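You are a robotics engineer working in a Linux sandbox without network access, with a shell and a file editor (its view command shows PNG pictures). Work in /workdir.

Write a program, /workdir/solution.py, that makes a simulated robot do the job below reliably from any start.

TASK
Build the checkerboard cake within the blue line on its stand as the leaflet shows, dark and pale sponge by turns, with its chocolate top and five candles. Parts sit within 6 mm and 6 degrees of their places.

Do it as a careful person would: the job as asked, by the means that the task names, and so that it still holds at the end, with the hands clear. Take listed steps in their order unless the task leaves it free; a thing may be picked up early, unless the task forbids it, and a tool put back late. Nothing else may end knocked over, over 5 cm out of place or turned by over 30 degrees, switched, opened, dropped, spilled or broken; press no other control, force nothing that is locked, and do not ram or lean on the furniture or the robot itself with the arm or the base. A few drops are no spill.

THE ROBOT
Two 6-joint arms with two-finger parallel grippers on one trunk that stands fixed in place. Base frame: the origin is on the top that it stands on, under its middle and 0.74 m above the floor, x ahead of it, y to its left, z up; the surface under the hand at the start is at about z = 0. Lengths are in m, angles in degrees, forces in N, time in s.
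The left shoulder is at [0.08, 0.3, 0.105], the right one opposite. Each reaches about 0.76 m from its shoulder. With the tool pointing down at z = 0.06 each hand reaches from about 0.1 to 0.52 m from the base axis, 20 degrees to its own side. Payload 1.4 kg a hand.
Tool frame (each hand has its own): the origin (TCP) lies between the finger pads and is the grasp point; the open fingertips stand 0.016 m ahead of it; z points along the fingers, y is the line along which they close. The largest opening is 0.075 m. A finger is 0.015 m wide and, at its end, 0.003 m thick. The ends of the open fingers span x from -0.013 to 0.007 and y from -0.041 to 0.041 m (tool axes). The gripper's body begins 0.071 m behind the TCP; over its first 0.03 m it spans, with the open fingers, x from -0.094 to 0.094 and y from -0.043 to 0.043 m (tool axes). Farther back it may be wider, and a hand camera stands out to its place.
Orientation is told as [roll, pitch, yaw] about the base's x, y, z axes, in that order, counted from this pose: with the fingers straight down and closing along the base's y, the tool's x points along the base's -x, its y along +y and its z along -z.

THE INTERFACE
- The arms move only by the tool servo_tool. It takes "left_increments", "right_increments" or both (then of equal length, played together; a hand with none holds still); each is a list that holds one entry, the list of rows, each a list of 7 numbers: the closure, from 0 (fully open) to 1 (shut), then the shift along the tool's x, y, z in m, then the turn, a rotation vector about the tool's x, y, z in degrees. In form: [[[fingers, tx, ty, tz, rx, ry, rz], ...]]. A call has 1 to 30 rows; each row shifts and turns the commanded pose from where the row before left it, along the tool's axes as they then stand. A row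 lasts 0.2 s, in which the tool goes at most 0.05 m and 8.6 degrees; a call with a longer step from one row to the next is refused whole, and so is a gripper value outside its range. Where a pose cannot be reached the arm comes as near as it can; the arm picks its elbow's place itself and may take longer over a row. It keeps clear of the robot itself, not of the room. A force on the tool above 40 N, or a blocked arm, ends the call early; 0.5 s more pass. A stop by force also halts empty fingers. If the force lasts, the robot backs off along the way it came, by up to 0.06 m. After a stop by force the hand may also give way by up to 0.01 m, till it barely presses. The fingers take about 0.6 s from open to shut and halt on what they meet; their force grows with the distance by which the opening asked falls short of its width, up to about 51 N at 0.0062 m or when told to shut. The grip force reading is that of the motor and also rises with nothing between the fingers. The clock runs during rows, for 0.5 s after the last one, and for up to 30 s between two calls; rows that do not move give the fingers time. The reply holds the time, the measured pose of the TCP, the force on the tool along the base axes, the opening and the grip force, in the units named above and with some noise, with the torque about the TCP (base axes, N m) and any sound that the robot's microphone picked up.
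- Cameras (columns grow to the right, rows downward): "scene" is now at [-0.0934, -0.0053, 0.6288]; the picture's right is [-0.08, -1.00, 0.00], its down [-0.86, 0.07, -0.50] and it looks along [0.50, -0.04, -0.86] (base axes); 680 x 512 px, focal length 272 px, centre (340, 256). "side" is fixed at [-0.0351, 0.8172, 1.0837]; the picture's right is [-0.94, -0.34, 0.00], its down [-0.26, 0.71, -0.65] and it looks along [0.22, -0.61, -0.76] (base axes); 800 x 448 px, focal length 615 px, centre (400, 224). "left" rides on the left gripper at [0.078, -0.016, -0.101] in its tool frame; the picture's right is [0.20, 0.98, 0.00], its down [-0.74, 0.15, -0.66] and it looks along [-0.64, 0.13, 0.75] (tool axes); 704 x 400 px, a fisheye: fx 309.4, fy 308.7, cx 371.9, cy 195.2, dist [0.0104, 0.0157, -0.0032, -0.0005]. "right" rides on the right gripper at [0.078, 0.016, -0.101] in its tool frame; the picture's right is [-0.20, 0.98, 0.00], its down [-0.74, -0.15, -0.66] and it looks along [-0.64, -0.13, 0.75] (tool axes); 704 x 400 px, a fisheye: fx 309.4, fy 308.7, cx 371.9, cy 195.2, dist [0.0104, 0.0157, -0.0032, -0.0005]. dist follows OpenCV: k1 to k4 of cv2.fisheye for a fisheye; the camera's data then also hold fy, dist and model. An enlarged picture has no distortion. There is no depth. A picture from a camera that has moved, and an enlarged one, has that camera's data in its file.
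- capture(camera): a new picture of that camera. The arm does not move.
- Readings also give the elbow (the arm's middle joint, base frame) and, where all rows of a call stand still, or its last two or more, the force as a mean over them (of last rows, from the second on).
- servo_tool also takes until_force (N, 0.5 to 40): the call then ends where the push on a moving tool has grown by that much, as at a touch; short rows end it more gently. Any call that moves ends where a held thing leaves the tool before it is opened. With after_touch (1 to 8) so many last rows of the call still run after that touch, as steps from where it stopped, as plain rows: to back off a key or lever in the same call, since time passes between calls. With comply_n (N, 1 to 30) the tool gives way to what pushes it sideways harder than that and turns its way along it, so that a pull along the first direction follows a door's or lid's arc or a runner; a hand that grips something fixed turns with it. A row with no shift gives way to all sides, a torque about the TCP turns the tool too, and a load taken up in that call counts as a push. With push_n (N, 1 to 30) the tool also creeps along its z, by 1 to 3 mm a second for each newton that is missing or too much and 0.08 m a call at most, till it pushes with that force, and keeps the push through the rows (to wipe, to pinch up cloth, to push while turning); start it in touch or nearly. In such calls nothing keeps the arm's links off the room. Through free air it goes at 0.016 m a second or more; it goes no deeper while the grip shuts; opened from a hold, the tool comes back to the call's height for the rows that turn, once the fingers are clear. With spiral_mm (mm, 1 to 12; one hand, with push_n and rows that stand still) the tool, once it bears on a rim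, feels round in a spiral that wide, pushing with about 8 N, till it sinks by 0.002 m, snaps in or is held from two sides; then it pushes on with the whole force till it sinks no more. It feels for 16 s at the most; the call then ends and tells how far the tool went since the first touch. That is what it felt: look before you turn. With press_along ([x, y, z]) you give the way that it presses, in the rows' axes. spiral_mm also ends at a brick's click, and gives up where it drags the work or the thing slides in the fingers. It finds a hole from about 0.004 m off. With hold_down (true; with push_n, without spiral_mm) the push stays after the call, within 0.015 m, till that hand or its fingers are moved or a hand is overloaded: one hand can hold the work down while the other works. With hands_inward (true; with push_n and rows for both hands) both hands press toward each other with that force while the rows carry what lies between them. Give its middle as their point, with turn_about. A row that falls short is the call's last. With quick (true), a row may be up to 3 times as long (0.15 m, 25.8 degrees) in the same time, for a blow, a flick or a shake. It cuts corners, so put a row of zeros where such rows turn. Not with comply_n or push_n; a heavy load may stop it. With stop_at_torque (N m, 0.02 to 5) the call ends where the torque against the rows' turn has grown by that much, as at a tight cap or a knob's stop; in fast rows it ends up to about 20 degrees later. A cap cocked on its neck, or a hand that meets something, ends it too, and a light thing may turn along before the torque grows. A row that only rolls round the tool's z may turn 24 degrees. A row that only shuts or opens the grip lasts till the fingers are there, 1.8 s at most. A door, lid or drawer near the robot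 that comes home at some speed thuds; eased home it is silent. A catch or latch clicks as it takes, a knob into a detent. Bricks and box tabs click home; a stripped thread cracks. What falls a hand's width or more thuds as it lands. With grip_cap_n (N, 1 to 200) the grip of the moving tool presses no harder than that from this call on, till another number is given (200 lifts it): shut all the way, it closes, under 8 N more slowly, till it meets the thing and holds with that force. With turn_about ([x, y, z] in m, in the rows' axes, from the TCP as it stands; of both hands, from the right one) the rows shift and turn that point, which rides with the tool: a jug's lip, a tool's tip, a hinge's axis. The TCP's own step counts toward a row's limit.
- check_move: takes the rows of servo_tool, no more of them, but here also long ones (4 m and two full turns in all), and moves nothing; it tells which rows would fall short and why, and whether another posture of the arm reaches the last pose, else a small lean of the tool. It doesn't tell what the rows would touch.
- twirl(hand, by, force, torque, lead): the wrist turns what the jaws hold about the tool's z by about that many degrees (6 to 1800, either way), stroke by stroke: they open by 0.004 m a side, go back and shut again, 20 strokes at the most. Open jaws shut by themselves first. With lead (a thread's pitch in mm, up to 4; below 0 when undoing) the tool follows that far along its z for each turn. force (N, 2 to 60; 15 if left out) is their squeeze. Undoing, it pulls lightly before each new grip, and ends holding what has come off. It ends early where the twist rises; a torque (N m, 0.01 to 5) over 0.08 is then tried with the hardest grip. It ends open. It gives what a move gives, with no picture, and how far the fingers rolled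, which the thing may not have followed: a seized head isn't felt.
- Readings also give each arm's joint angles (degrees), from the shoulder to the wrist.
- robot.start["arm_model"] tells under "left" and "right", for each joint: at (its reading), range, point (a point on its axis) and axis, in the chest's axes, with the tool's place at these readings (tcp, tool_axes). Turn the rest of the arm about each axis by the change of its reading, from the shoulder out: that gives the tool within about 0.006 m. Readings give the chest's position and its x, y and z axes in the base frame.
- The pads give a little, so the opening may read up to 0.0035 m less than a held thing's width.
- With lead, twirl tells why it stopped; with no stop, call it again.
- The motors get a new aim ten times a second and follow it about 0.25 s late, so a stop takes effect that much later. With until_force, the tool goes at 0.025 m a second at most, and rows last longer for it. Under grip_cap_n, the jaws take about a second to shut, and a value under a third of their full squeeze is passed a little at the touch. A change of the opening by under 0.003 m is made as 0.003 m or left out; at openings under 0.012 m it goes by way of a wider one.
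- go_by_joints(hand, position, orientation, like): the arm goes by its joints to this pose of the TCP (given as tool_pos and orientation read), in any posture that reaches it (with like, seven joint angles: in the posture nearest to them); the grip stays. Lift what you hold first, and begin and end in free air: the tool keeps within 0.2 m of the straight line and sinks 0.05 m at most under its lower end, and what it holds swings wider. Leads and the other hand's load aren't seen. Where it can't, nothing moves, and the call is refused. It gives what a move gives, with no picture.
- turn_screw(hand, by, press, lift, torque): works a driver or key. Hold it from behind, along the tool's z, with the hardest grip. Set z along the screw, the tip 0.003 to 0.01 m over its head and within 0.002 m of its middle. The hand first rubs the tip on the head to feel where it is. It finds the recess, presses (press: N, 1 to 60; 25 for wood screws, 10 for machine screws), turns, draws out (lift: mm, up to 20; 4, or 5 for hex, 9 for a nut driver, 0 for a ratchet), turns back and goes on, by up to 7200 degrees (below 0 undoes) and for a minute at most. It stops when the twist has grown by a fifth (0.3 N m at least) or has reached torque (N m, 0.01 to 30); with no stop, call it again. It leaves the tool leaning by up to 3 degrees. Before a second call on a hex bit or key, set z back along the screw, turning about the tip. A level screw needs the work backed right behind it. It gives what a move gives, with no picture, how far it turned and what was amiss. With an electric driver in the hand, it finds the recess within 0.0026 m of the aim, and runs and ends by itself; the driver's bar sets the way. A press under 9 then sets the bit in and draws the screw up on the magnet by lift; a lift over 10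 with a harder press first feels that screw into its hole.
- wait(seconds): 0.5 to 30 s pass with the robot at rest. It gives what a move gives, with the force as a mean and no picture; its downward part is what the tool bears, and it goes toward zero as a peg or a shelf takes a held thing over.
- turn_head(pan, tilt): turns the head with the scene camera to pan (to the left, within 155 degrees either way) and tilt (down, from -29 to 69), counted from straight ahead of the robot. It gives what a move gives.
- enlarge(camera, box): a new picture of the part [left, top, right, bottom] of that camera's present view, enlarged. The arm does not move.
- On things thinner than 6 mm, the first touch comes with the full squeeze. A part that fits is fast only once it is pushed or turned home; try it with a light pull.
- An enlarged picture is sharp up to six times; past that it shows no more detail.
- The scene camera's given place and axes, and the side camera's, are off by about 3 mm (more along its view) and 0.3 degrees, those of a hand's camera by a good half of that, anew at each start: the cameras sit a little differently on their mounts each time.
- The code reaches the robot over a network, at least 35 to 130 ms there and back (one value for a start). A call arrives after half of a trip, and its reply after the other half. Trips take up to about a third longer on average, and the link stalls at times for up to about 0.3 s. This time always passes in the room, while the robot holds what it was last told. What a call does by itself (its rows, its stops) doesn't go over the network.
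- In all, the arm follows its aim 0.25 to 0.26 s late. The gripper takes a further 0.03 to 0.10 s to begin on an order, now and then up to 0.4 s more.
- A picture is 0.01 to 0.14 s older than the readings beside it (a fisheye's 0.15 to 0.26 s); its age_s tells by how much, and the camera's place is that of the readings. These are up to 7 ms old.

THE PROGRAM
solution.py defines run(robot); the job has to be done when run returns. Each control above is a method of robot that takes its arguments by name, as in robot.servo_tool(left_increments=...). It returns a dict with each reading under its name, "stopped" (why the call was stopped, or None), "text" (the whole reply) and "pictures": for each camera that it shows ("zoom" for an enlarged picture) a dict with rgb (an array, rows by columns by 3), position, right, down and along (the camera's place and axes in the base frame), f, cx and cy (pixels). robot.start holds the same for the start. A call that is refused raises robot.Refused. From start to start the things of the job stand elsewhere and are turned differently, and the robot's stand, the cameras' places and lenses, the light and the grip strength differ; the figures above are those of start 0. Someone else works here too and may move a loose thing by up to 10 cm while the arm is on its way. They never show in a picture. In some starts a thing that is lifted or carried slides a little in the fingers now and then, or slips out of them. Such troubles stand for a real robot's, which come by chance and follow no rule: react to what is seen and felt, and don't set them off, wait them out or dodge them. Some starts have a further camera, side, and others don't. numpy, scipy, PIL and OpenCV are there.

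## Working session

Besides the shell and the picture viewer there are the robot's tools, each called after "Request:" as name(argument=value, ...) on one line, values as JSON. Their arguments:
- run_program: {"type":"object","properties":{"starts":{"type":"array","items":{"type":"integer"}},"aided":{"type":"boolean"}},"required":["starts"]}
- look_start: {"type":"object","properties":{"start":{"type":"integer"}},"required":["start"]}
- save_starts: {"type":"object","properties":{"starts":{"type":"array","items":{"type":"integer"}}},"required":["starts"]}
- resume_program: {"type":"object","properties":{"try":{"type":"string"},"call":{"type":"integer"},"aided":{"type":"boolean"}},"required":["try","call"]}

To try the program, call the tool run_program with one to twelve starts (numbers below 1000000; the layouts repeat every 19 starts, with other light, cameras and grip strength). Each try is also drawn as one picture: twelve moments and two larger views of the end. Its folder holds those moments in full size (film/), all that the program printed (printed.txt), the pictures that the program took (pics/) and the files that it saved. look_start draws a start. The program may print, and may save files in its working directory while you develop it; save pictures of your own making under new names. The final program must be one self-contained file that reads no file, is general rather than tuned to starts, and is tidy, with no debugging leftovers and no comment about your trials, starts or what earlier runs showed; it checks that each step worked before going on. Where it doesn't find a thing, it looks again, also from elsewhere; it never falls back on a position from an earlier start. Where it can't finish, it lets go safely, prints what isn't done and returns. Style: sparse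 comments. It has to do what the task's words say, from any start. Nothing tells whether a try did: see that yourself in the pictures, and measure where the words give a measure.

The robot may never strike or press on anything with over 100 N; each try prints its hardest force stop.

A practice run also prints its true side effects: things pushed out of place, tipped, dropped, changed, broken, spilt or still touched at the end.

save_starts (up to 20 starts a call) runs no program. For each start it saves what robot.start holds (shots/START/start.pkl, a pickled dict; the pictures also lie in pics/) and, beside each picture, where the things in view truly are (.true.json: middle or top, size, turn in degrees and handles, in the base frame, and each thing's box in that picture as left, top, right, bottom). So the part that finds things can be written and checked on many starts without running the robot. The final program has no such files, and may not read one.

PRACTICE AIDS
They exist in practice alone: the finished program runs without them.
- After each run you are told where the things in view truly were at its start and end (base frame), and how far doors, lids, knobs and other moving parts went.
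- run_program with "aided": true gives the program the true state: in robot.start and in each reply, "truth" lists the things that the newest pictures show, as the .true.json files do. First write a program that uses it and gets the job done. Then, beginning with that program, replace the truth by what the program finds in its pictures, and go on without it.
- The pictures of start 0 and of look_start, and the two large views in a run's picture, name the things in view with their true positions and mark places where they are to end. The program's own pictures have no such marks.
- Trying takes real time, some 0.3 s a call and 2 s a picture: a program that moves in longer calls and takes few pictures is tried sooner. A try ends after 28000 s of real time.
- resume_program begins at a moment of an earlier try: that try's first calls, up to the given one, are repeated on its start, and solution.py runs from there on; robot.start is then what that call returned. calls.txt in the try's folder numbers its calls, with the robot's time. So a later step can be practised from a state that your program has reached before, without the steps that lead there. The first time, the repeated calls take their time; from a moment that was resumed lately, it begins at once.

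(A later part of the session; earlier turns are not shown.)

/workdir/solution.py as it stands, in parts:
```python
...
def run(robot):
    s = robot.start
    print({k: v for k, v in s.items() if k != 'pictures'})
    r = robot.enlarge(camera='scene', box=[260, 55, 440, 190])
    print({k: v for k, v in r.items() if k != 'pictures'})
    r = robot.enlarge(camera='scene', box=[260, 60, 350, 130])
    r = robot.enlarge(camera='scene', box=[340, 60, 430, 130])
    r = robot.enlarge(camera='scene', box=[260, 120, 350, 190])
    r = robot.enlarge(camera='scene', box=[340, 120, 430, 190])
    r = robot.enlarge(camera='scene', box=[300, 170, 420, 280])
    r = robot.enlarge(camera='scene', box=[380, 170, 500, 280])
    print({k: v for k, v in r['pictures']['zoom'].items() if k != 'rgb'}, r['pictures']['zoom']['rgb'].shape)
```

View /workdir/runs/002_start0/pics/001_zoom.png

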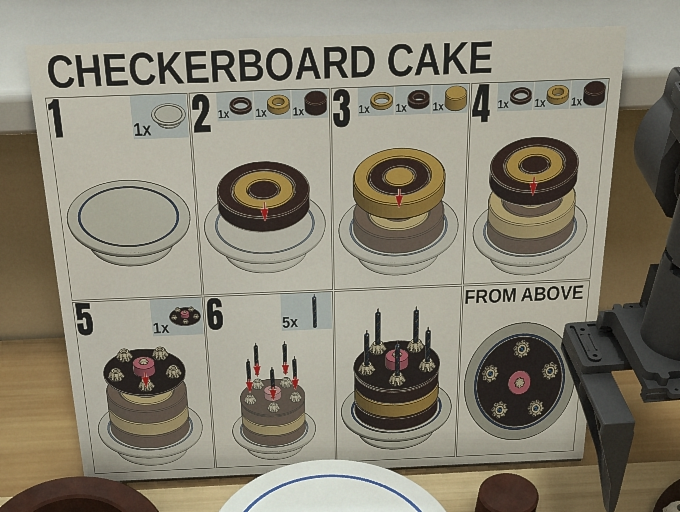

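View /workdir/runs/002_start0/pics/002_zoom.png

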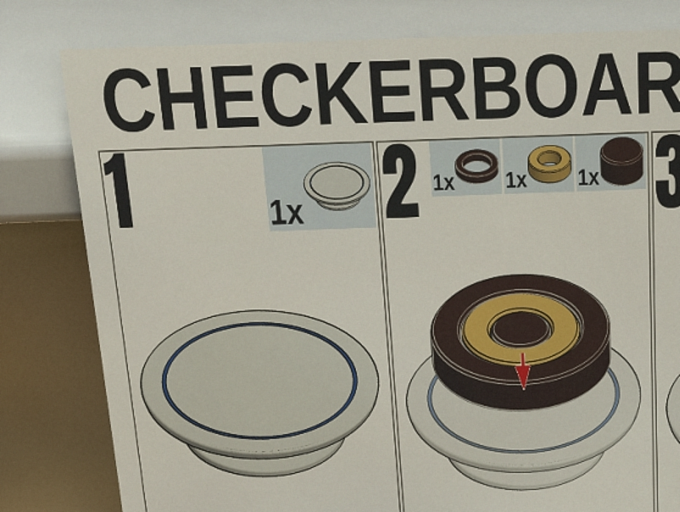

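View /workdir/runs/002_start0/pics/003_zoom.png

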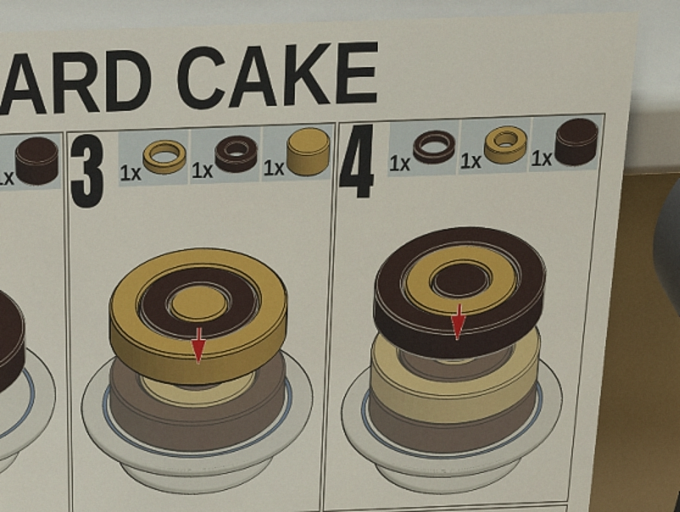

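View /workdir/runs/002_start0/pics/004_zoom.png

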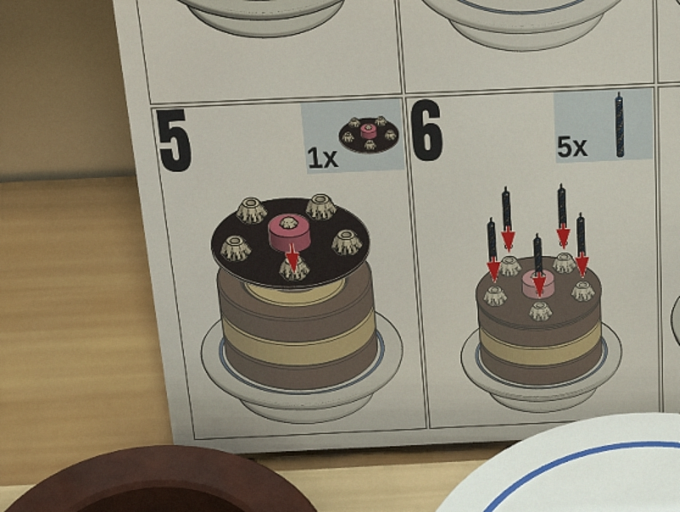

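View /workdir/runs/002_start0/pics/005_zoom.png

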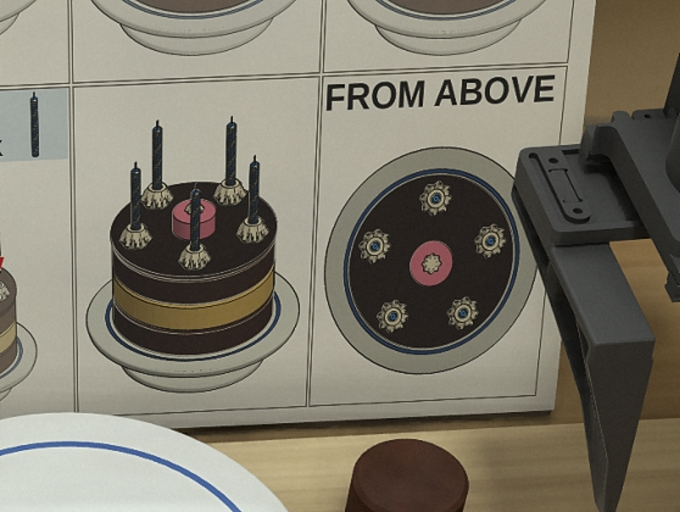

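View /workdir/runs/002_start0/pics/006_zoom.png

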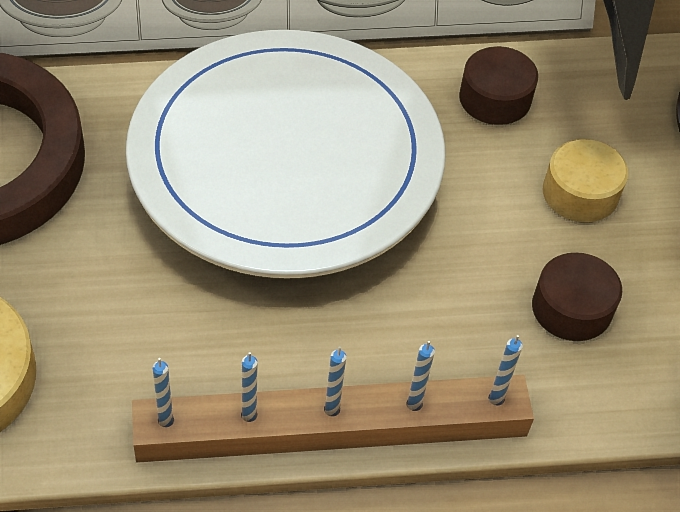

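View /workdir/runs/002_start0/pics/007_zoom.png

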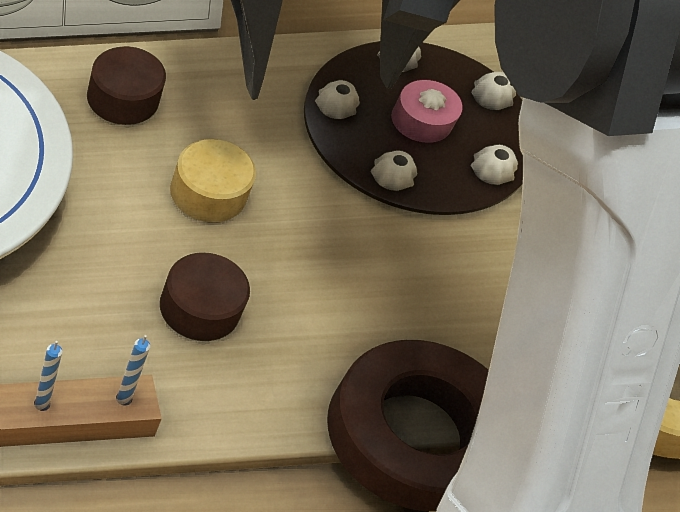

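View /workdir/runs/002_start0/film.png

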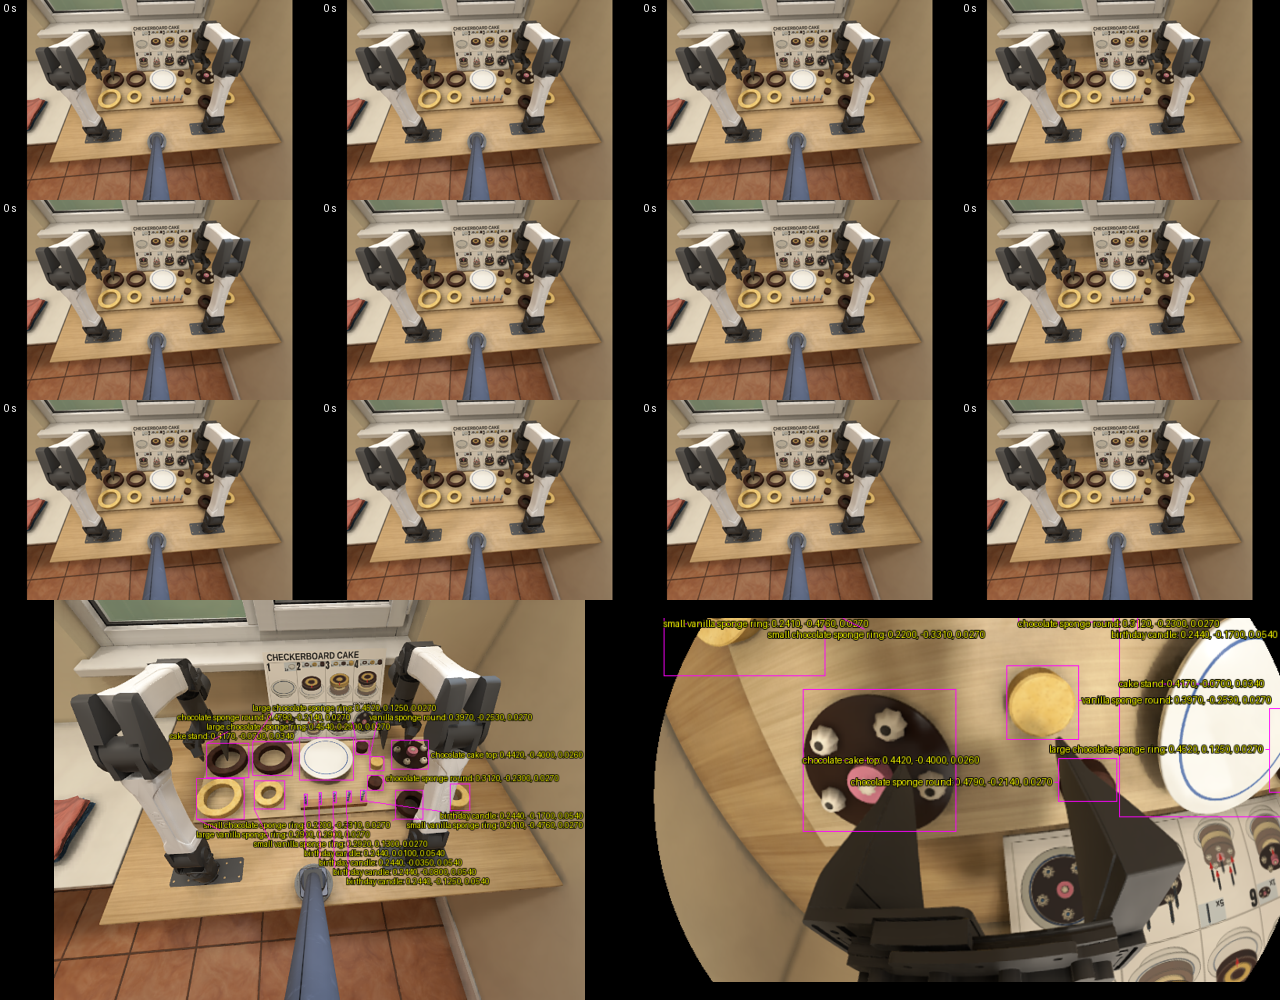

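```bash
cd /workdir; cat > view_starts.py <<'EOF'
import pickle, json, glob, numpy as np, cv2, os
ims=[]
for s in range(19):
    d=pickle.load(open(f'shots/{s}/start.pkl','rb'))
    p=d['pictures']['scene']
    print(s, list(d['pictures']), p['position'], p['f'], p['rgb'].shape, d['head pan, tilt'], d['left_tool_pos'], d['right_tool_pos'], d['chest position'])
    th={}
    for f in glob.glob(f'shots/{s}/pics/*.true.json'):
        for t in json.load(open(f))['things']:
            th[(t['name'],tuple(t['centre']))]=t
    for k in sorted(th):
        t=th[k]; print('    ',t['name'],t['centre'],t['size'],t['yaw'],t['tilt'],t['foot_top_z'])
    ims.append(cv2.cvtColor(p['rgb'],cv2.COLOR_RGB2BGR))
for k in range(0,19,6):
    a=[cv2.putText(i.copy(),str(k+j),(10,30),0,1,(0,0,255),2) for j,i in enumerate(ims[k:k+6])]
    while len(a)<6: a.append(np.zeros_like(a[0]))
    a=[x[:400] for x in a]
    cv2.imwrite(f'pics/starts_{k}.png',np.vstack([np.hstack(a[:2]),np.hstack(a[2:4]),np.hstack(a[4:])]))
EOF
python3 view_starts.py > starts.txt; grep -v '^    ' starts.txt; sed -n 18,75p starts.txt
```

```text
0 ['scene', 'right', 'left', 'side'] [-0.0934 -0.0053  0.6288] 271.7 (512, 680, 3) [-4.6, 59.8] [0.3974, 0.2965, 0.1057] [0.3993, -0.2966, 0.1165] [0.0002, -0.0, 0.105]
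1 ['scene', 'right', 'left', 'side'] [-0.091  -0.0111  0.632 ] 293.8 (512, 680, 3) [-9.1, 57.1] [0.3985, 0.2965, 0.1238] [0.3973, -0.2964, 0.1262] [-0.0001, 0.0, 0.105]
2 ['scene', 'right', 'left', 'side'] [-0.0889 -0.025   0.6389] 260.5 (512, 680, 3) [-19.3, 51.7] [0.3967, 0.2966, 0.1111] [0.3987, -0.2962, 0.1176] [-0.0001, -0.0, 0.1051]
3 ['scene', 'right', 'left', 'side'] [-0.081  -0.0135  0.646 ] 298.1 (512, 680, 3) [-9.7, 46.4] [0.3995, 0.2964, 0.1198] [0.3971, -0.2964, 0.1259] [-0.0, -0.0002, 0.105]
4 ['scene', 'right', 'left', 'side'] [-0.081  -0.0155  0.6466] 286.5 (512, 680, 3) [-11.1, 46.0] [0.3988, 0.2959, 0.1161] [0.397, -0.2965, 0.1266] [-0.0, -0.0, 0.1051]
5 ['scene', 'right', 'left', 'side'] [-0.1052 -0.03    0.6246] 255.5 (512, 680, 3) [-28.7, 63.5] [0.399, 0.2965, 0.1142] [0.3962, -0.2966, 0.1211] [-0.0001, 0.0001, 0.1051]
6 ['scene', 'right', 'left', 'side'] [-0.1003 -0.0278  0.6277] 258.6 (512, 680, 3) [-24.9, 60.8] [0.3974, 0.2968, 0.1117] [0.1828, -0.5305, 0.1183] [0.0002, 0.0001, 0.105]
7 ['scene', 'right', 'left', 'side'] [-0.0921 -0.0149  0.6316] 300.2 (512, 680, 3) [-12.4, 57.4] [0.3985, 0.296, 0.1128] [0.398, -0.2967, 0.1197] [0.0001, -0.0, 0.105]
8 ['scene', 'right', 'left', 'side'] [-0.0941 -0.0292  0.6345] 290.3 (512, 680, 3) [-23.9, 55.1] [0.398, 0.2964, 0.1187] [0.3986, -0.2968, 0.119] [-0.0001, 0.0, 0.105]
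9 ['scene', 'right', 'left', 'side'] [-0.0882 -0.0186  0.6373] 328.5 (512, 680, 3) [-14.6, 52.9] [0.3986, 0.2962, 0.1166] [0.3953, -0.2966, 0.1237] [0.0, 0.0002, 0.105]
10 ['scene', 'right', 'left', 'side'] [-0.0948 -0.0138  0.6286] 279.5 (512, 680, 3) [-11.9, 60.0] [0.399, 0.2965, 0.1078] [0.4004, -0.2965, 0.1164] [-0.0, -0.0001, 0.105]
11 ['scene', 'right', 'left', 'side'] [-0.0942 -0.0125  0.6289] 330.4 (512, 680, 3) [-10.7, 59.7] [0.3968, 0.2962, 0.1124] [0.3987, -0.2964, 0.1188] [0.0002, -0.0001, 0.1049]
12 ['scene', 'right', 'left', 'side'] [-0.0858 -0.017   0.6399] 340.9 (512, 680, 3) [-12.9, 50.9] [0.3984, 0.2962, 0.1124] [0.3988, -0.2963, 0.1188] [0.0, -0.0001, 0.105]
13 ['scene', 'right', 'left', 'side'] [-0.0887 -0.0055  0.6339] 274.3 (512, 680, 3) [-4.5, 55.5] [0.3952, 0.2963, 0.113] [0.3996, -0.2972, 0.1191] [0.0001, 0.0001, 0.105]
14 ['scene', 'right', 'left', 'side'] [-0.0974 -0.0284  0.6307] 258.0 (512, 680, 3) [-24.4, 58.2] [0.3972, 0.2965, 0.1202] [0.3954, -0.296, 0.1217] [0.0, -0.0001, 0.1049]
15 ['scene', 'right', 'left', 'side'] [-0.0945 -0.0218  0.6311] 270.0 (512, 680, 3) [-18.4, 57.9] [0.3974, 0.2962, 0.1126] [0.398, -0.2964, 0.1195] [-0.0001, -0.0001, 0.1049]
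16 ['scene', 'right', 'left', 'side'] [-0.0968 -0.0338  0.6341] 303.6 (512, 680, 3) [-28.1, 55.4] [0.3982, 0.2964, 0.1072] [0.3998, -0.296, 0.1165] [-0.0, -0.0001, 0.1048]
17 ['scene', 'right', 'left', 'side'] [-0.0918 -0.032   0.6388] 326.8 (512, 680, 3) [-25.1, 51.7] [0.397, 0.2961, 0.1202] [0.3955, -0.2975, 0.1209] [0.0001, -0.0001, 0.1051]
18 ['scene', 'right', 'left', 'side'] [-0.0804 -0.0083  0.6458] 319.7 (512, 680, 3) [-6.0, 46.6] [0.3975, 0.2964, 0.1124] [0.3994, -0.2966, 0.119] [-0.0001, -0.0001, 0.105]
1 ['scene', 'right', 'left', 'side'] [-0.091  -0.0111  0.632 ] 293.8 (512, 680, 3) [-9.1, 57.1] [0.3985, 0.2965, 0.1238] [0.3973, -0.2964, 0.1262] [-0.0001, 0.0, 0.105]
     birthday candle [0.244, -0.17, 0.054] [0.008, 0.008, 0.07] -90.0 0 [0.019, 0.089]
     birthday candle [0.244, -0.125, 0.054] [0.008, 0.008, 0.07] -90.0 0 [0.019, 0.089]
     birthday candle [0.244, -0.08, 0.054] [0.008, 0.008, 0.07] -90.0 0 [0.019, 0.089]
     birthday candle [0.244, -0.035, 0.054] [0.008, 0.008, 0.07] -90.0 0 [0.019, 0.089]
     birthday candle [0.244, 0.01, 0.054] [0.008, 0.008, 0.07] -90.0 0 [0.019, 0.089]
     cake stand [0.417, -0.07, 0.034] [0.192, 0.192, 0.04] -90.0 0 [0.014, 0.054]
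     chocolate cake top [0.442, -0.4, 0.026] [0.146, 0.146, 0.023] -90.0 0 [0.014, 0.037]
     chocolate sponge round [0.312, -0.23, 0.027] [0.047, 0.047, 0.026] -90.0 0 [0.014, 0.04]
     chocolate sponge round [0.464, -0.284, 0.027] [0.047, 0.047, 0.026] 1.0 0 [0.014, 0.04]
     large chocolate sponge ring [0.452, 0.125, 0.027] [0.144, 0.144, 0.026] -90.0 0 [0.014, 0.04]
     large chocolate sponge ring [0.454, 0.29, 0.027] [0.144, 0.144, 0.026] -90.0 0 [0.014, 0.04]
     large vanilla sponge ring [0.29, 0.29, 0.027] [0.144, 0.144, 0.026] -90.0 0 [0.014, 0.04]
     small chocolate sponge ring [0.169, -0.298, 0.02] [0.095, 0.095, 0.026] 84.0 9 [-0.001, 0.041]
     small vanilla sponge ring [0.224, -0.469, 0.027] [0.095, 0.095, 0.026] -146.0 0 [0.014, 0.04]
     small vanilla sponge ring [0.292, 0.13, 0.027] [0.095, 0.095, 0.026] -90.0 0 [0.014, 0.04]
     vanilla sponge round [0.386, -0.212, 0.027] [0.047, 0.047, 0.026] -46.0 0 [0.014, 0.04]
2 ['scene', 'right', 'left', 'side'] [-0.0889 -0.025   0.6389] 260.5 (512, 680, 3) [-19.3, 51.7] [0.3967, 0.2966, 0.1111] [0.3987, -0.2962, 0.1176] [-0.0001, -0.0, 0.1051]
     birthday candle [0.243, -0.329, 0.054] [0.008, 0.008, 0.07] -90.0 0 [0.019, 0.089]
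     birthday candle [0.243, -0.284, 0.054] [0.008, 0.008, 0.07] -90.0 0 [0.019, 0.089]
     birthday candle [0.243, -0.239, 0.054] [0.008, 0.008, 0.07] -90.0 0 [0.019, 0.089]
     birthday candle [0.243, -0.194, 0.054] [0.008, 0.008, 0.07] -90.0 0 [0.019, 0.089]
     birthday candle [0.243, -0.149, 0.054] [0.008, 0.008, 0.07] -90.0 0 [0.019, 0.089]
     cake stand [0.416, -0.23, 0.034] [0.192, 0.192, 0.04] -90.0 0 [0.014, 0.054]
     chocolate cake top [0.44, -0.56, 0.026] [0.146, 0.146, 0.023] -90.0 0 [0.014, 0.037]
     chocolate sponge round [0.31, -0.389, 0.027] [0.047, 0.047, 0.026] -90.0 0 [0.014, 0.04]
     chocolate sponge round [0.48, -0.39, 0.027] [0.047, 0.047, 0.026] -90.0 0 [0.014, 0.04]
     large chocolate sponge ring [0.451, -0.035, 0.027] [0.144, 0.144, 0.026] -90.0 0 [0.014, 0.04]
     large chocolate sponge ring [0.454, 0.13, 0.027] [0.144, 0.144, 0.026] -90.0 0 [0.014, 0.04]
     large vanilla sponge ring [0.29, 0.131, 0.027] [0.144, 0.144, 0.026] -90.0 0 [0.014, 0.04]
     small chocolate sponge ring [0.221, -0.487, 0.027] [0.095, 0.095, 0.026] -84.0 0 [0.014, 0.04]
     small vanilla sponge ring [0.214, -0.625, 0.027] [0.095, 0.095, 0.026] -96.0 0 [0.014, 0.04]
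     small vanilla sponge ring [0.291, -0.029, 0.027] [0.095, 0.095, 0.026] -90.0 0 [0.014, 0.04]
     vanilla sponge round [0.395, -0.389, 0.027] [0.047, 0.047, 0.026] -90.0 0 [0.014, 0.04]
3 ['scene', 'right', 'left', 'side'] [-0.081  -0.0135  0.646 ] 298.1 (512, 680, 3) [-9.7, 46.4] [0.3995, 0.2964, 0.1198] [0.3971, -0.2964, 0.1259] [-0.0, -0.0002, 0.105]
     birthday candle [0.243, -0.158, 0.054] [0.008, 0.008, 0.07] -90.0 0 [0.019, 0.089]
     birthday candle [0.243, -0.113, 0.054] [0.008, 0.008, 0.07] -90.0 0 [0.019, 0.089]
     birthday candle [0.243, -0.068, 0.054] [0.008, 0.008, 0.07] -90.0 0 [0.019, 0.089]
     birthday candle [0.243, -0.023, 0.054] [0.008, 0.008, 0.07] -90.0 0 [0.019, 0.089]
     birthday candle [0.243, 0.022, 0.054] [0.008, 0.008, 0.07] -90.0 0 [0.019, 0.089]
     cake stand [0.416, -0.058, 0.034] [0.192, 0.192, 0.04] -90.0 0 [0.014, 0.054]
     chocolate cake top [0.441, -0.388, 0.026] [0.146, 0.146, 0.023] -90.0 0 [0.014, 0.037]
     chocolate sponge round [0.311, -0.218, 0.027] [0.047, 0.047, 0.026] -90.0 0 [0.014, 0.04]
     chocolate sponge round [0.484, -0.262, 0.027] [0.047, 0.047, 0.026] -132.0 0 [0.014, 0.04]
     large chocolate sponge ring [0.451, 0.137, 0.027] [0.144, 0.144, 0.026] -90.0 0 [0.014, 0.04]
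     large chocolate sponge ring [0.453, 0.302, 0.027] [0.144, 0.144, 0.026] -90.0 0 [0.014, 0.04]
     large vanilla sponge ring [0.289, 0.302, 0.027] [0.144, 0.144, 0.026] -90.0 0 [0.014, 0.04]
     small chocolate sponge ring [0.276, -0.323, 0.027] [0.095, 0.095, 0.026] -90.0 0 [0.014, 0.04]
     small vanilla sponge ring [0.223, -0.454, 0.027] [0.095, 0.095, 0.026] -40.0 0 [0.014, 0.04]
     small vanilla sponge ring [0.291, 0.142, 0.027] [0.095, 0.095, 0.026] -90.0 0 [0.014, 0.04]
     vanilla sponge round [0.373, -0.254, 0.027] [0.047, 0.047, 0.026] 6.0 0 [0.014, 0.04]
4 ['scene', 'right', 'left', 'side'] [-0.081  -0.0155  0.6466] 286.5 (512, 680, 3) [-11.1, 46.0] [0.3988, 0.2959, 0.1161] [0.397, -0.2965, 0.1266] [-0.0, -0.0, 0.1051]
     birthday candle [0.244, -0.17, 0.054] [0.008, 0.008, 0.07] -90.0 0 [0.019, 0.089]
     birthday candle [0.244, -0.125, 0.054] [0.008, 0.008, 0.07] -90.0 0 [0.019, 0.089]
     birthday candle [0.244, -0.08, 0.054] [0.008, 0.008, 0.07] -90.0 0 [0.019, 0.089]
     birthday candle [0.244, -0.035, 0.054] [0.008, 0.008, 0.07] -90.0 0 [0.019, 0.089]
     birthday candle [0.244, 0.01, 0.054] [0.008, 0.008, 0.07] -90.0 0 [0.019, 0.089]
     cake stand [0.417, -0.07, 0.034] [0.192, 0.192, 0.04] -90.0 0 [0.014, 0.054]
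```

View /workdir/pics/starts_0.png

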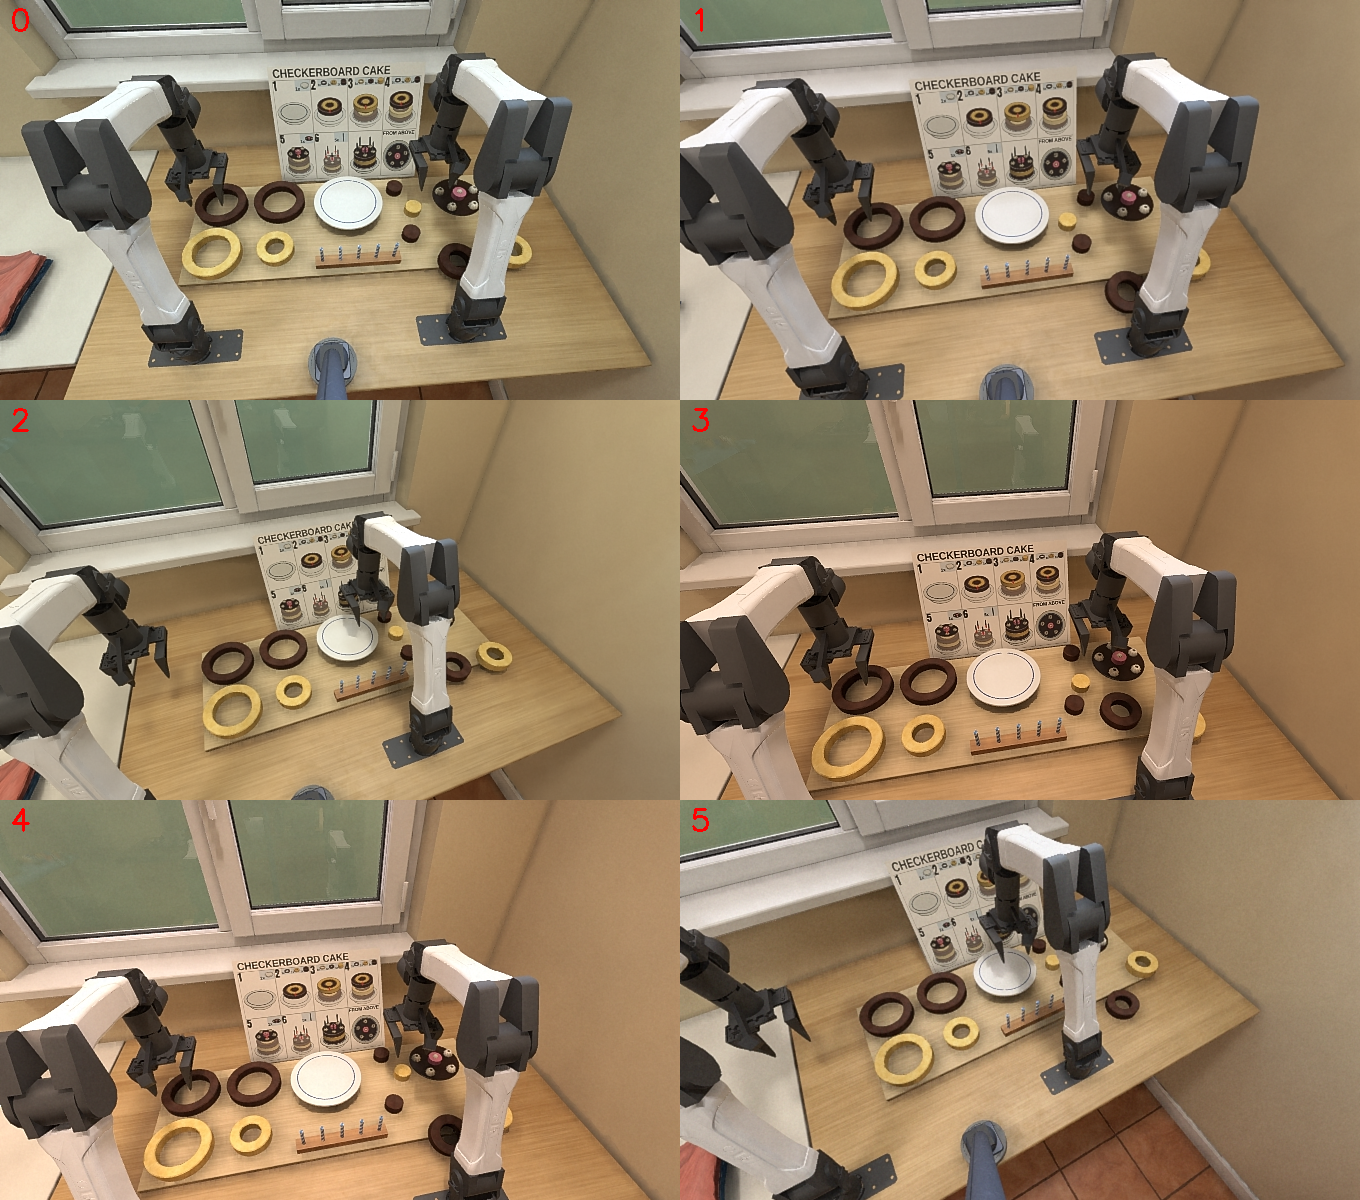

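```bash
cd /workdir; cat > v2.py <<'EOF'
import pickle, json, glob, numpy as np
for s in range(19):
    th={}
    for f in glob.glob(f'shots/{s}/pics/*.true.json'):
        for t in json.load(open(f))['things']:
            th[(t['name'],tuple(t['centre']))]=t
    out=[]
    ab={'birthday candle':'c','cake stand':'STAND','chocolate cake top':'top','chocolate sponge round':'rD','vanilla sponge round':'rP','large chocolate sponge ring':'LD','large vanilla sponge ring':'LP','small chocolate sponge ring':'SD','small vanilla sponge ring':'SP'}
    cs=[]
    for k in sorted(th):
        t=th[k]
        if ab[t['name']]=='c': cs.append(t['centre'][:2]); continue
        out.append(f"{ab[t['name']]}({t['centre'][0]:.3f},{t['centre'][1]:.3f}"+(f",z{t['centre'][2]},t{t['tilt']}" if t['tilt'] or t['foot_top_z'][0]!=0.014 else '')+(f" yaw{t['yaw']}" if ab[t['name']] in('top','STAND') else '')+")")
    print(s,len(th),' '.join(out),'c',cs[0],cs[-1])
EOF
python3 v2.py
```

```text
0 16 STAND(0.417,-0.070 yaw-90.0) top(0.442,-0.400 yaw-90.0) rD(0.312,-0.230) rD(0.479,-0.214) LD(0.452,0.125) LD(0.454,0.290) LP(0.290,0.290) SD(0.220,-0.331) SP(0.241,-0.476) SP(0.292,0.130) rP(0.397,-0.253) c [0.244, -0.17] [0.244, 0.01]
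1 16 STAND(0.417,-0.070 yaw-90.0) top(0.442,-0.400 yaw-90.0) rD(0.312,-0.230) rD(0.464,-0.284) LD(0.452,0.125) LD(0.454,0.290) LP(0.290,0.290) SD(0.169,-0.298,z0.02,t9) SP(0.224,-0.469) SP(0.292,0.130) rP(0.386,-0.212) c [0.244, -0.17] [0.244, 0.01]
2 16 STAND(0.416,-0.230 yaw-90.0) top(0.440,-0.560 yaw-90.0) rD(0.310,-0.389) rD(0.480,-0.390) LD(0.451,-0.035) LD(0.454,0.130) LP(0.290,0.131) SD(0.221,-0.487) SP(0.214,-0.625) SP(0.291,-0.029) rP(0.395,-0.389) c [0.243, -0.329] [0.243, -0.149]
3 16 STAND(0.416,-0.058 yaw-90.0) top(0.441,-0.388 yaw-90.0) rD(0.311,-0.218) rD(0.484,-0.262) LD(0.451,0.137) LD(0.453,0.302) LP(0.289,0.302) SD(0.276,-0.323) SP(0.223,-0.454) SP(0.291,0.142) rP(0.373,-0.254) c [0.243, -0.158] [0.243, 0.022]
4 16 STAND(0.417,-0.070 yaw-90.0) top(0.442,-0.400 yaw-90.0) rD(0.312,-0.230) rD(0.489,-0.249) LD(0.452,0.125) LD(0.454,0.290) LP(0.290,0.290) SD(0.203,-0.331,z0.025,t16) SP(0.237,-0.458) SP(0.292,0.130) rP(0.409,-0.287) c [0.244, -0.17] [0.244, 0.01]
5 16 STAND(0.417,-0.270 yaw-90.0) top(0.442,-0.600 yaw-90.0) rD(0.312,-0.430) rD(0.482,-0.430) LD(0.452,-0.075) LD(0.454,0.090) LP(0.290,0.090) SD(0.164,-0.530,z0.013,t0) SP(0.254,-0.676) SP(0.292,-0.070) rP(0.397,-0.430) c [0.244, -0.37] [0.244, -0.19]
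6 16 STAND(0.417,-0.270 yaw-90.0) top(0.442,-0.600 yaw-90.0) rD(0.312,-0.430) rD(0.486,-0.462) LD(0.452,-0.075) LD(0.454,0.090) LP(0.290,0.090) SD(0.145,-0.498,z0.013,t0) SP(0.231,-0.669) SP(0.292,-0.070) rP(0.406,-0.485) c [0.244, -0.37] [0.244, -0.19]
7 16 STAND(0.417,-0.120 yaw-90.0) top(0.442,-0.450 yaw-90.0) rD(0.312,-0.280) rD(0.477,-0.306) LD(0.452,0.075) LD(0.454,0.240) LP(0.290,0.240) SD(0.190,-0.362,z0.022,t12) SP(0.190,-0.498,z0.023,t13) SP(0.292,0.080) rP(0.390,-0.287) c [0.244, -0.22] [0.244, -0.04]
8 16 STAND(0.415,-0.191 yaw-90.0) top(0.439,-0.521 yaw-90.0) rD(0.310,-0.351) rD(0.467,-0.329) LD(0.450,0.004) LD(0.452,0.169) LP(0.288,0.169) SD(0.166,-0.431,z0.02,t9) SP(0.190,-0.579,z0.023,t13) SP(0.290,0.009) rP(0.389,-0.380) c [0.242, -0.291] [0.242, -0.111]
9 16 STAND(0.417,-0.120 yaw-90.0) top(0.442,-0.450 yaw-90.0) rD(0.312,-0.280) rD(0.485,-0.301) LD(0.452,0.075) LD(0.454,0.240) LP(0.290,0.240) SD(0.277,-0.385) SP(0.240,-0.515) SP(0.292,0.080) rP(0.386,-0.297) c [0.244, -0.22] [0.244, -0.04]
10 16 STAND(0.417,-0.070 yaw-90.0) top(0.442,-0.400 yaw-90.0) rD(0.312,-0.230) rD(0.479,-0.252) LD(0.452,0.125) LD(0.454,0.290) LP(0.290,0.290) SD(0.201,-0.332,z0.025,t15) SP(0.277,-0.455) SP(0.292,0.130) rP(0.382,-0.230) c [0.244, -0.17] [0.244, 0.01]
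11 16 STAND(0.417,-0.070 yaw-90.0) top(0.442,-0.400 yaw-90.0) rD(0.312,-0.230) rD(0.483,-0.259) LD(0.452,0.125) LD(0.454,0.290) LP(0.290,0.290) SD(0.217,-0.297) SP(0.176,-0.435,z0.021,t10) SP(0.292,0.130) rP(0.381,-0.214) c [0.244, -0.17] [0.244, 0.01]
12 16 STAND(0.417,-0.070 yaw-90.0) top(0.442,-0.400 yaw-90.0) rD(0.312,-0.230) rD(0.487,-0.277) LD(0.452,0.125) LD(0.454,0.290) LP(0.290,0.290) SD(0.206,-0.309,z0.026,t17) SP(0.191,-0.464,z0.023,t13) SP(0.292,0.130) rP(0.414,-0.208) c [0.244, -0.17] [0.244, 0.01]
13 16 STAND(0.412,-0.056 yaw-90.0) top(0.439,-0.386 yaw-90.0) rD(0.308,-0.217) rD(0.467,-0.214) LD(0.446,0.139) LD(0.447,0.304) LP(0.283,0.303) SD(0.183,-0.316,z0.022,t12) SP(0.275,-0.442) SP(0.286,0.143) rP(0.393,-0.216) c [0.239, -0.067] [0.24, -0.112]
14 16 STAND(0.417,-0.220 yaw-90.0) top(0.442,-0.550 yaw-90.0) rD(0.312,-0.380) rD(0.480,-0.404) LD(0.452,-0.025) LD(0.454,0.140) LP(0.290,0.140) SD(0.186,-0.610,z0.022,t12) SP(0.148,-0.456,z0.013,t0) SP(0.292,-0.020) rP(0.395,-0.420) c [0.244, -0.32] [0.244, -0.14]
15 16 STAND(0.417,-0.270 yaw-90.0) top(0.442,-0.600 yaw-90.0) rD(0.312,-0.430) rD(0.481,-0.452) LD(0.452,-0.075) LD(0.454,0.090) LP(0.290,0.090) SD(0.150,-0.486,z0.013,t0) SP(0.247,-0.650) SP(0.292,-0.070) rP(0.397,-0.430) c [0.244, -0.37] [0.244, -0.19]
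16 16 STAND(0.417,-0.270 yaw-90.0) top(0.442,-0.600 yaw-90.0) rD(0.312,-0.430) rD(0.472,-0.446) LD(0.452,-0.075) LD(0.454,0.090) LP(0.290,0.090) SD(0.151,-0.487,z0.013,t0) SP(0.244,-0.671) SP(0.292,-0.070) rP(0.378,-0.415) c [0.244, -0.37] [0.244, -0.19]
17 16 STAND(0.417,-0.270 yaw-90.0) top(0.442,-0.600 yaw-90.0) rD(0.312,-0.430) rD(0.482,-0.430) LD(0.452,-0.075) LD(0.454,0.090) LP(0.290,0.090) SD(0.173,-0.635,z0.021,t10) SP(0.146,-0.483,z0.013,t0) SP(0.292,-0.070) rP(0.394,-0.413) c [0.244, -0.37] [0.244, -0.19]
18 16 STAND(0.412,-0.051 yaw-89.0) top(0.440,-0.381 yaw-89.0) rD(0.309,-0.212) rD(0.497,-0.228) LD(0.445,0.144) LD(0.445,0.309) LP(0.281,0.307) SD(0.275,-0.318) SP(0.276,-0.438) SP(0.285,0.147) rP(0.407,-0.225) c [0.238, 0.027] [0.24, -0.108]
```

View /workdir/pics/starts_6.png

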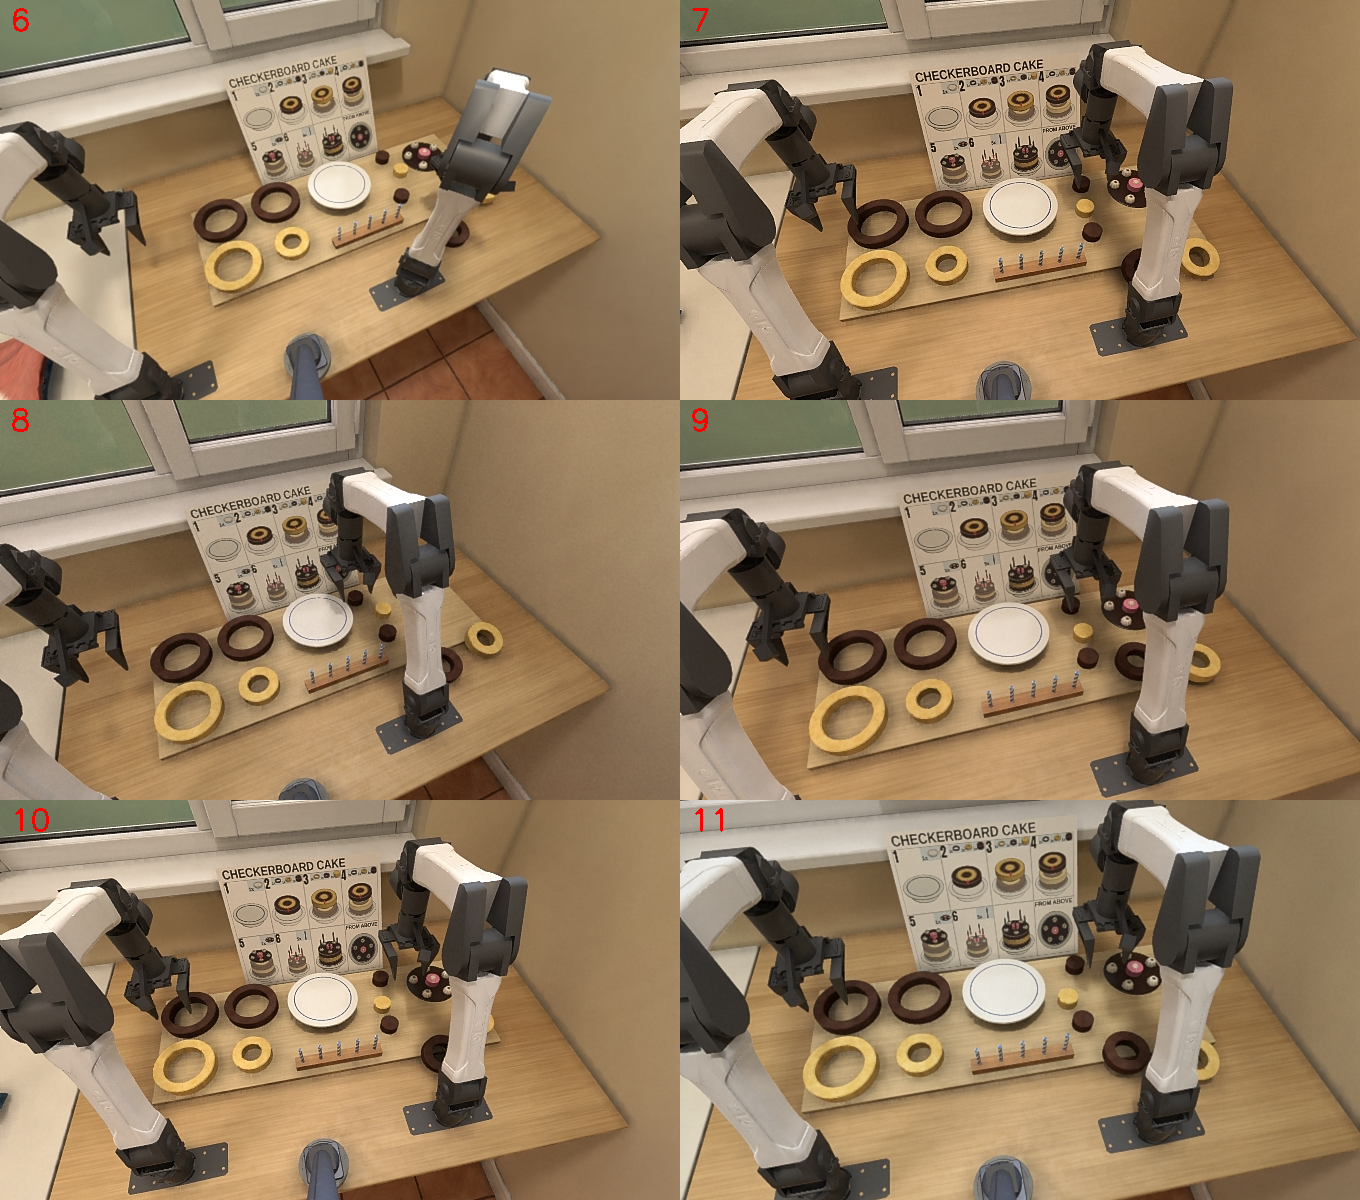

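View /workdir/pics/starts_12.png

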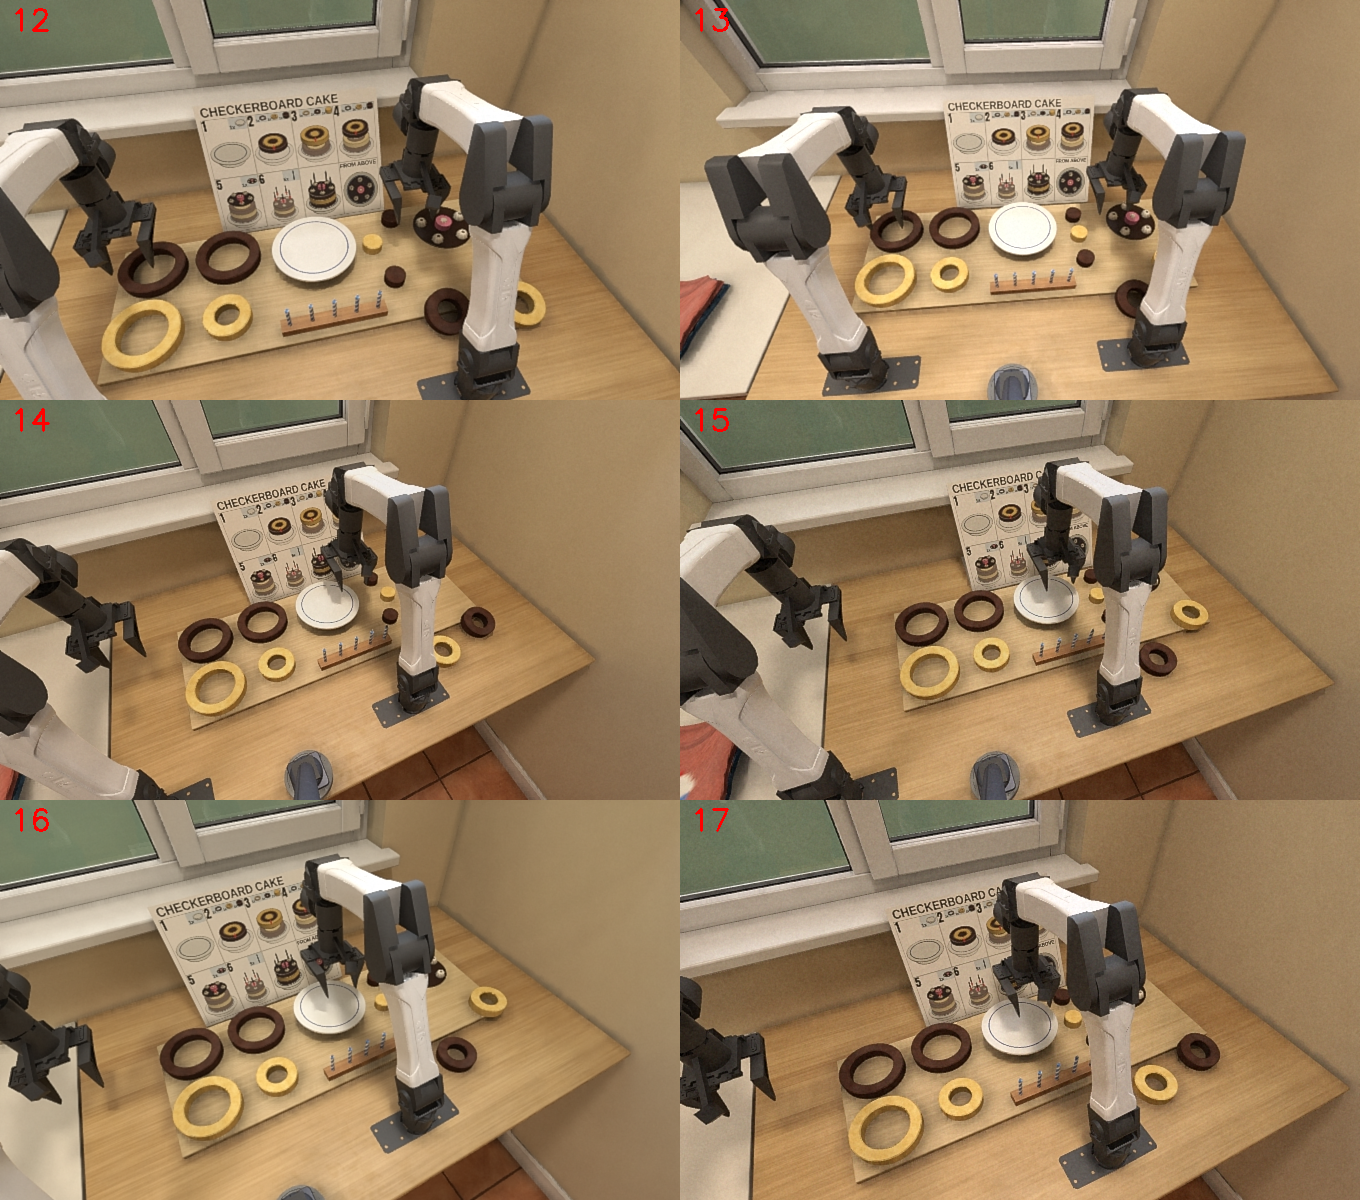

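```bash
cd /workdir; cat > solution.py <<'EOF'
import numpy as np, time, os
def show(tag, r):
    print(tag, r['clock'], r['right_tool_pos'], r['right_orientation'], r['right_joint angles'], r['right_force'], r['right_width'], r['stopped'], list(r.get('pictures', {})))
def run(robot):
    print(os.getcwd(), os.listdir('.'), [m for m in dir(robot) if not m.startswith('_')])
    show('start', robot.start)
    def go(rows, **k):
        t=time.time()
        r = robot.servo_tool(right_increments=[rows], **k)
        show('%s x%d %.1fs' % (rows[0], len(rows), time.time()-t), r)
        return r
    r = go([[0,0,0,0,0,0,0]])
    print(r['text'])
    go([[0,0,0,0,0,0,0]])
    go([[0,0,0,0,0,0,0]])
    go([[0,0,0,0,0,4,0]]*5)
    go([[0,0,0,0,0,0,0]])
    print(robot.check_move(right_increments=[[[0,0,0,-0.2,0,0,0]]])['text'])
    print(robot.check_move(right_increments=[[[0,0,0,-0.01,0,0,0]]])['text'])
    for ax in (1,2,3):
        for sg in (1,-1):
            for i in range(8):
                row=[0]*7; row[ax]=0.001*sg
                go([row])
    for ax in (1,2,3):
        for sg in (1,-1):
            row=[0]*7; row[ax]=0.01*sg
            go([row]*3)
            go([[0]*7]*3)
    t=time.time(); r=robot.capture(camera='right'); print(time.time()-t, r['text'])
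    t=time.time(); r=robot.enlarge(camera='right', box=[250,50,500,250]); print(time.time()-t, r['text'], r['pictures']['zoom']['rgb'].shape, {k:v for k,v in r['pictures']['zoom'].items() if k!='rgb'})
    r=robot.wait(seconds=1); print(r['text'])
    for c in (0.3,0.5,0.7,0.9,1.0,0.5):
        r=go([[c,0,0,0,0,0,0]])
        print(r['right_grip_force'])
        robot.capture(camera='right')
EOF
```

```text
(no output)
```

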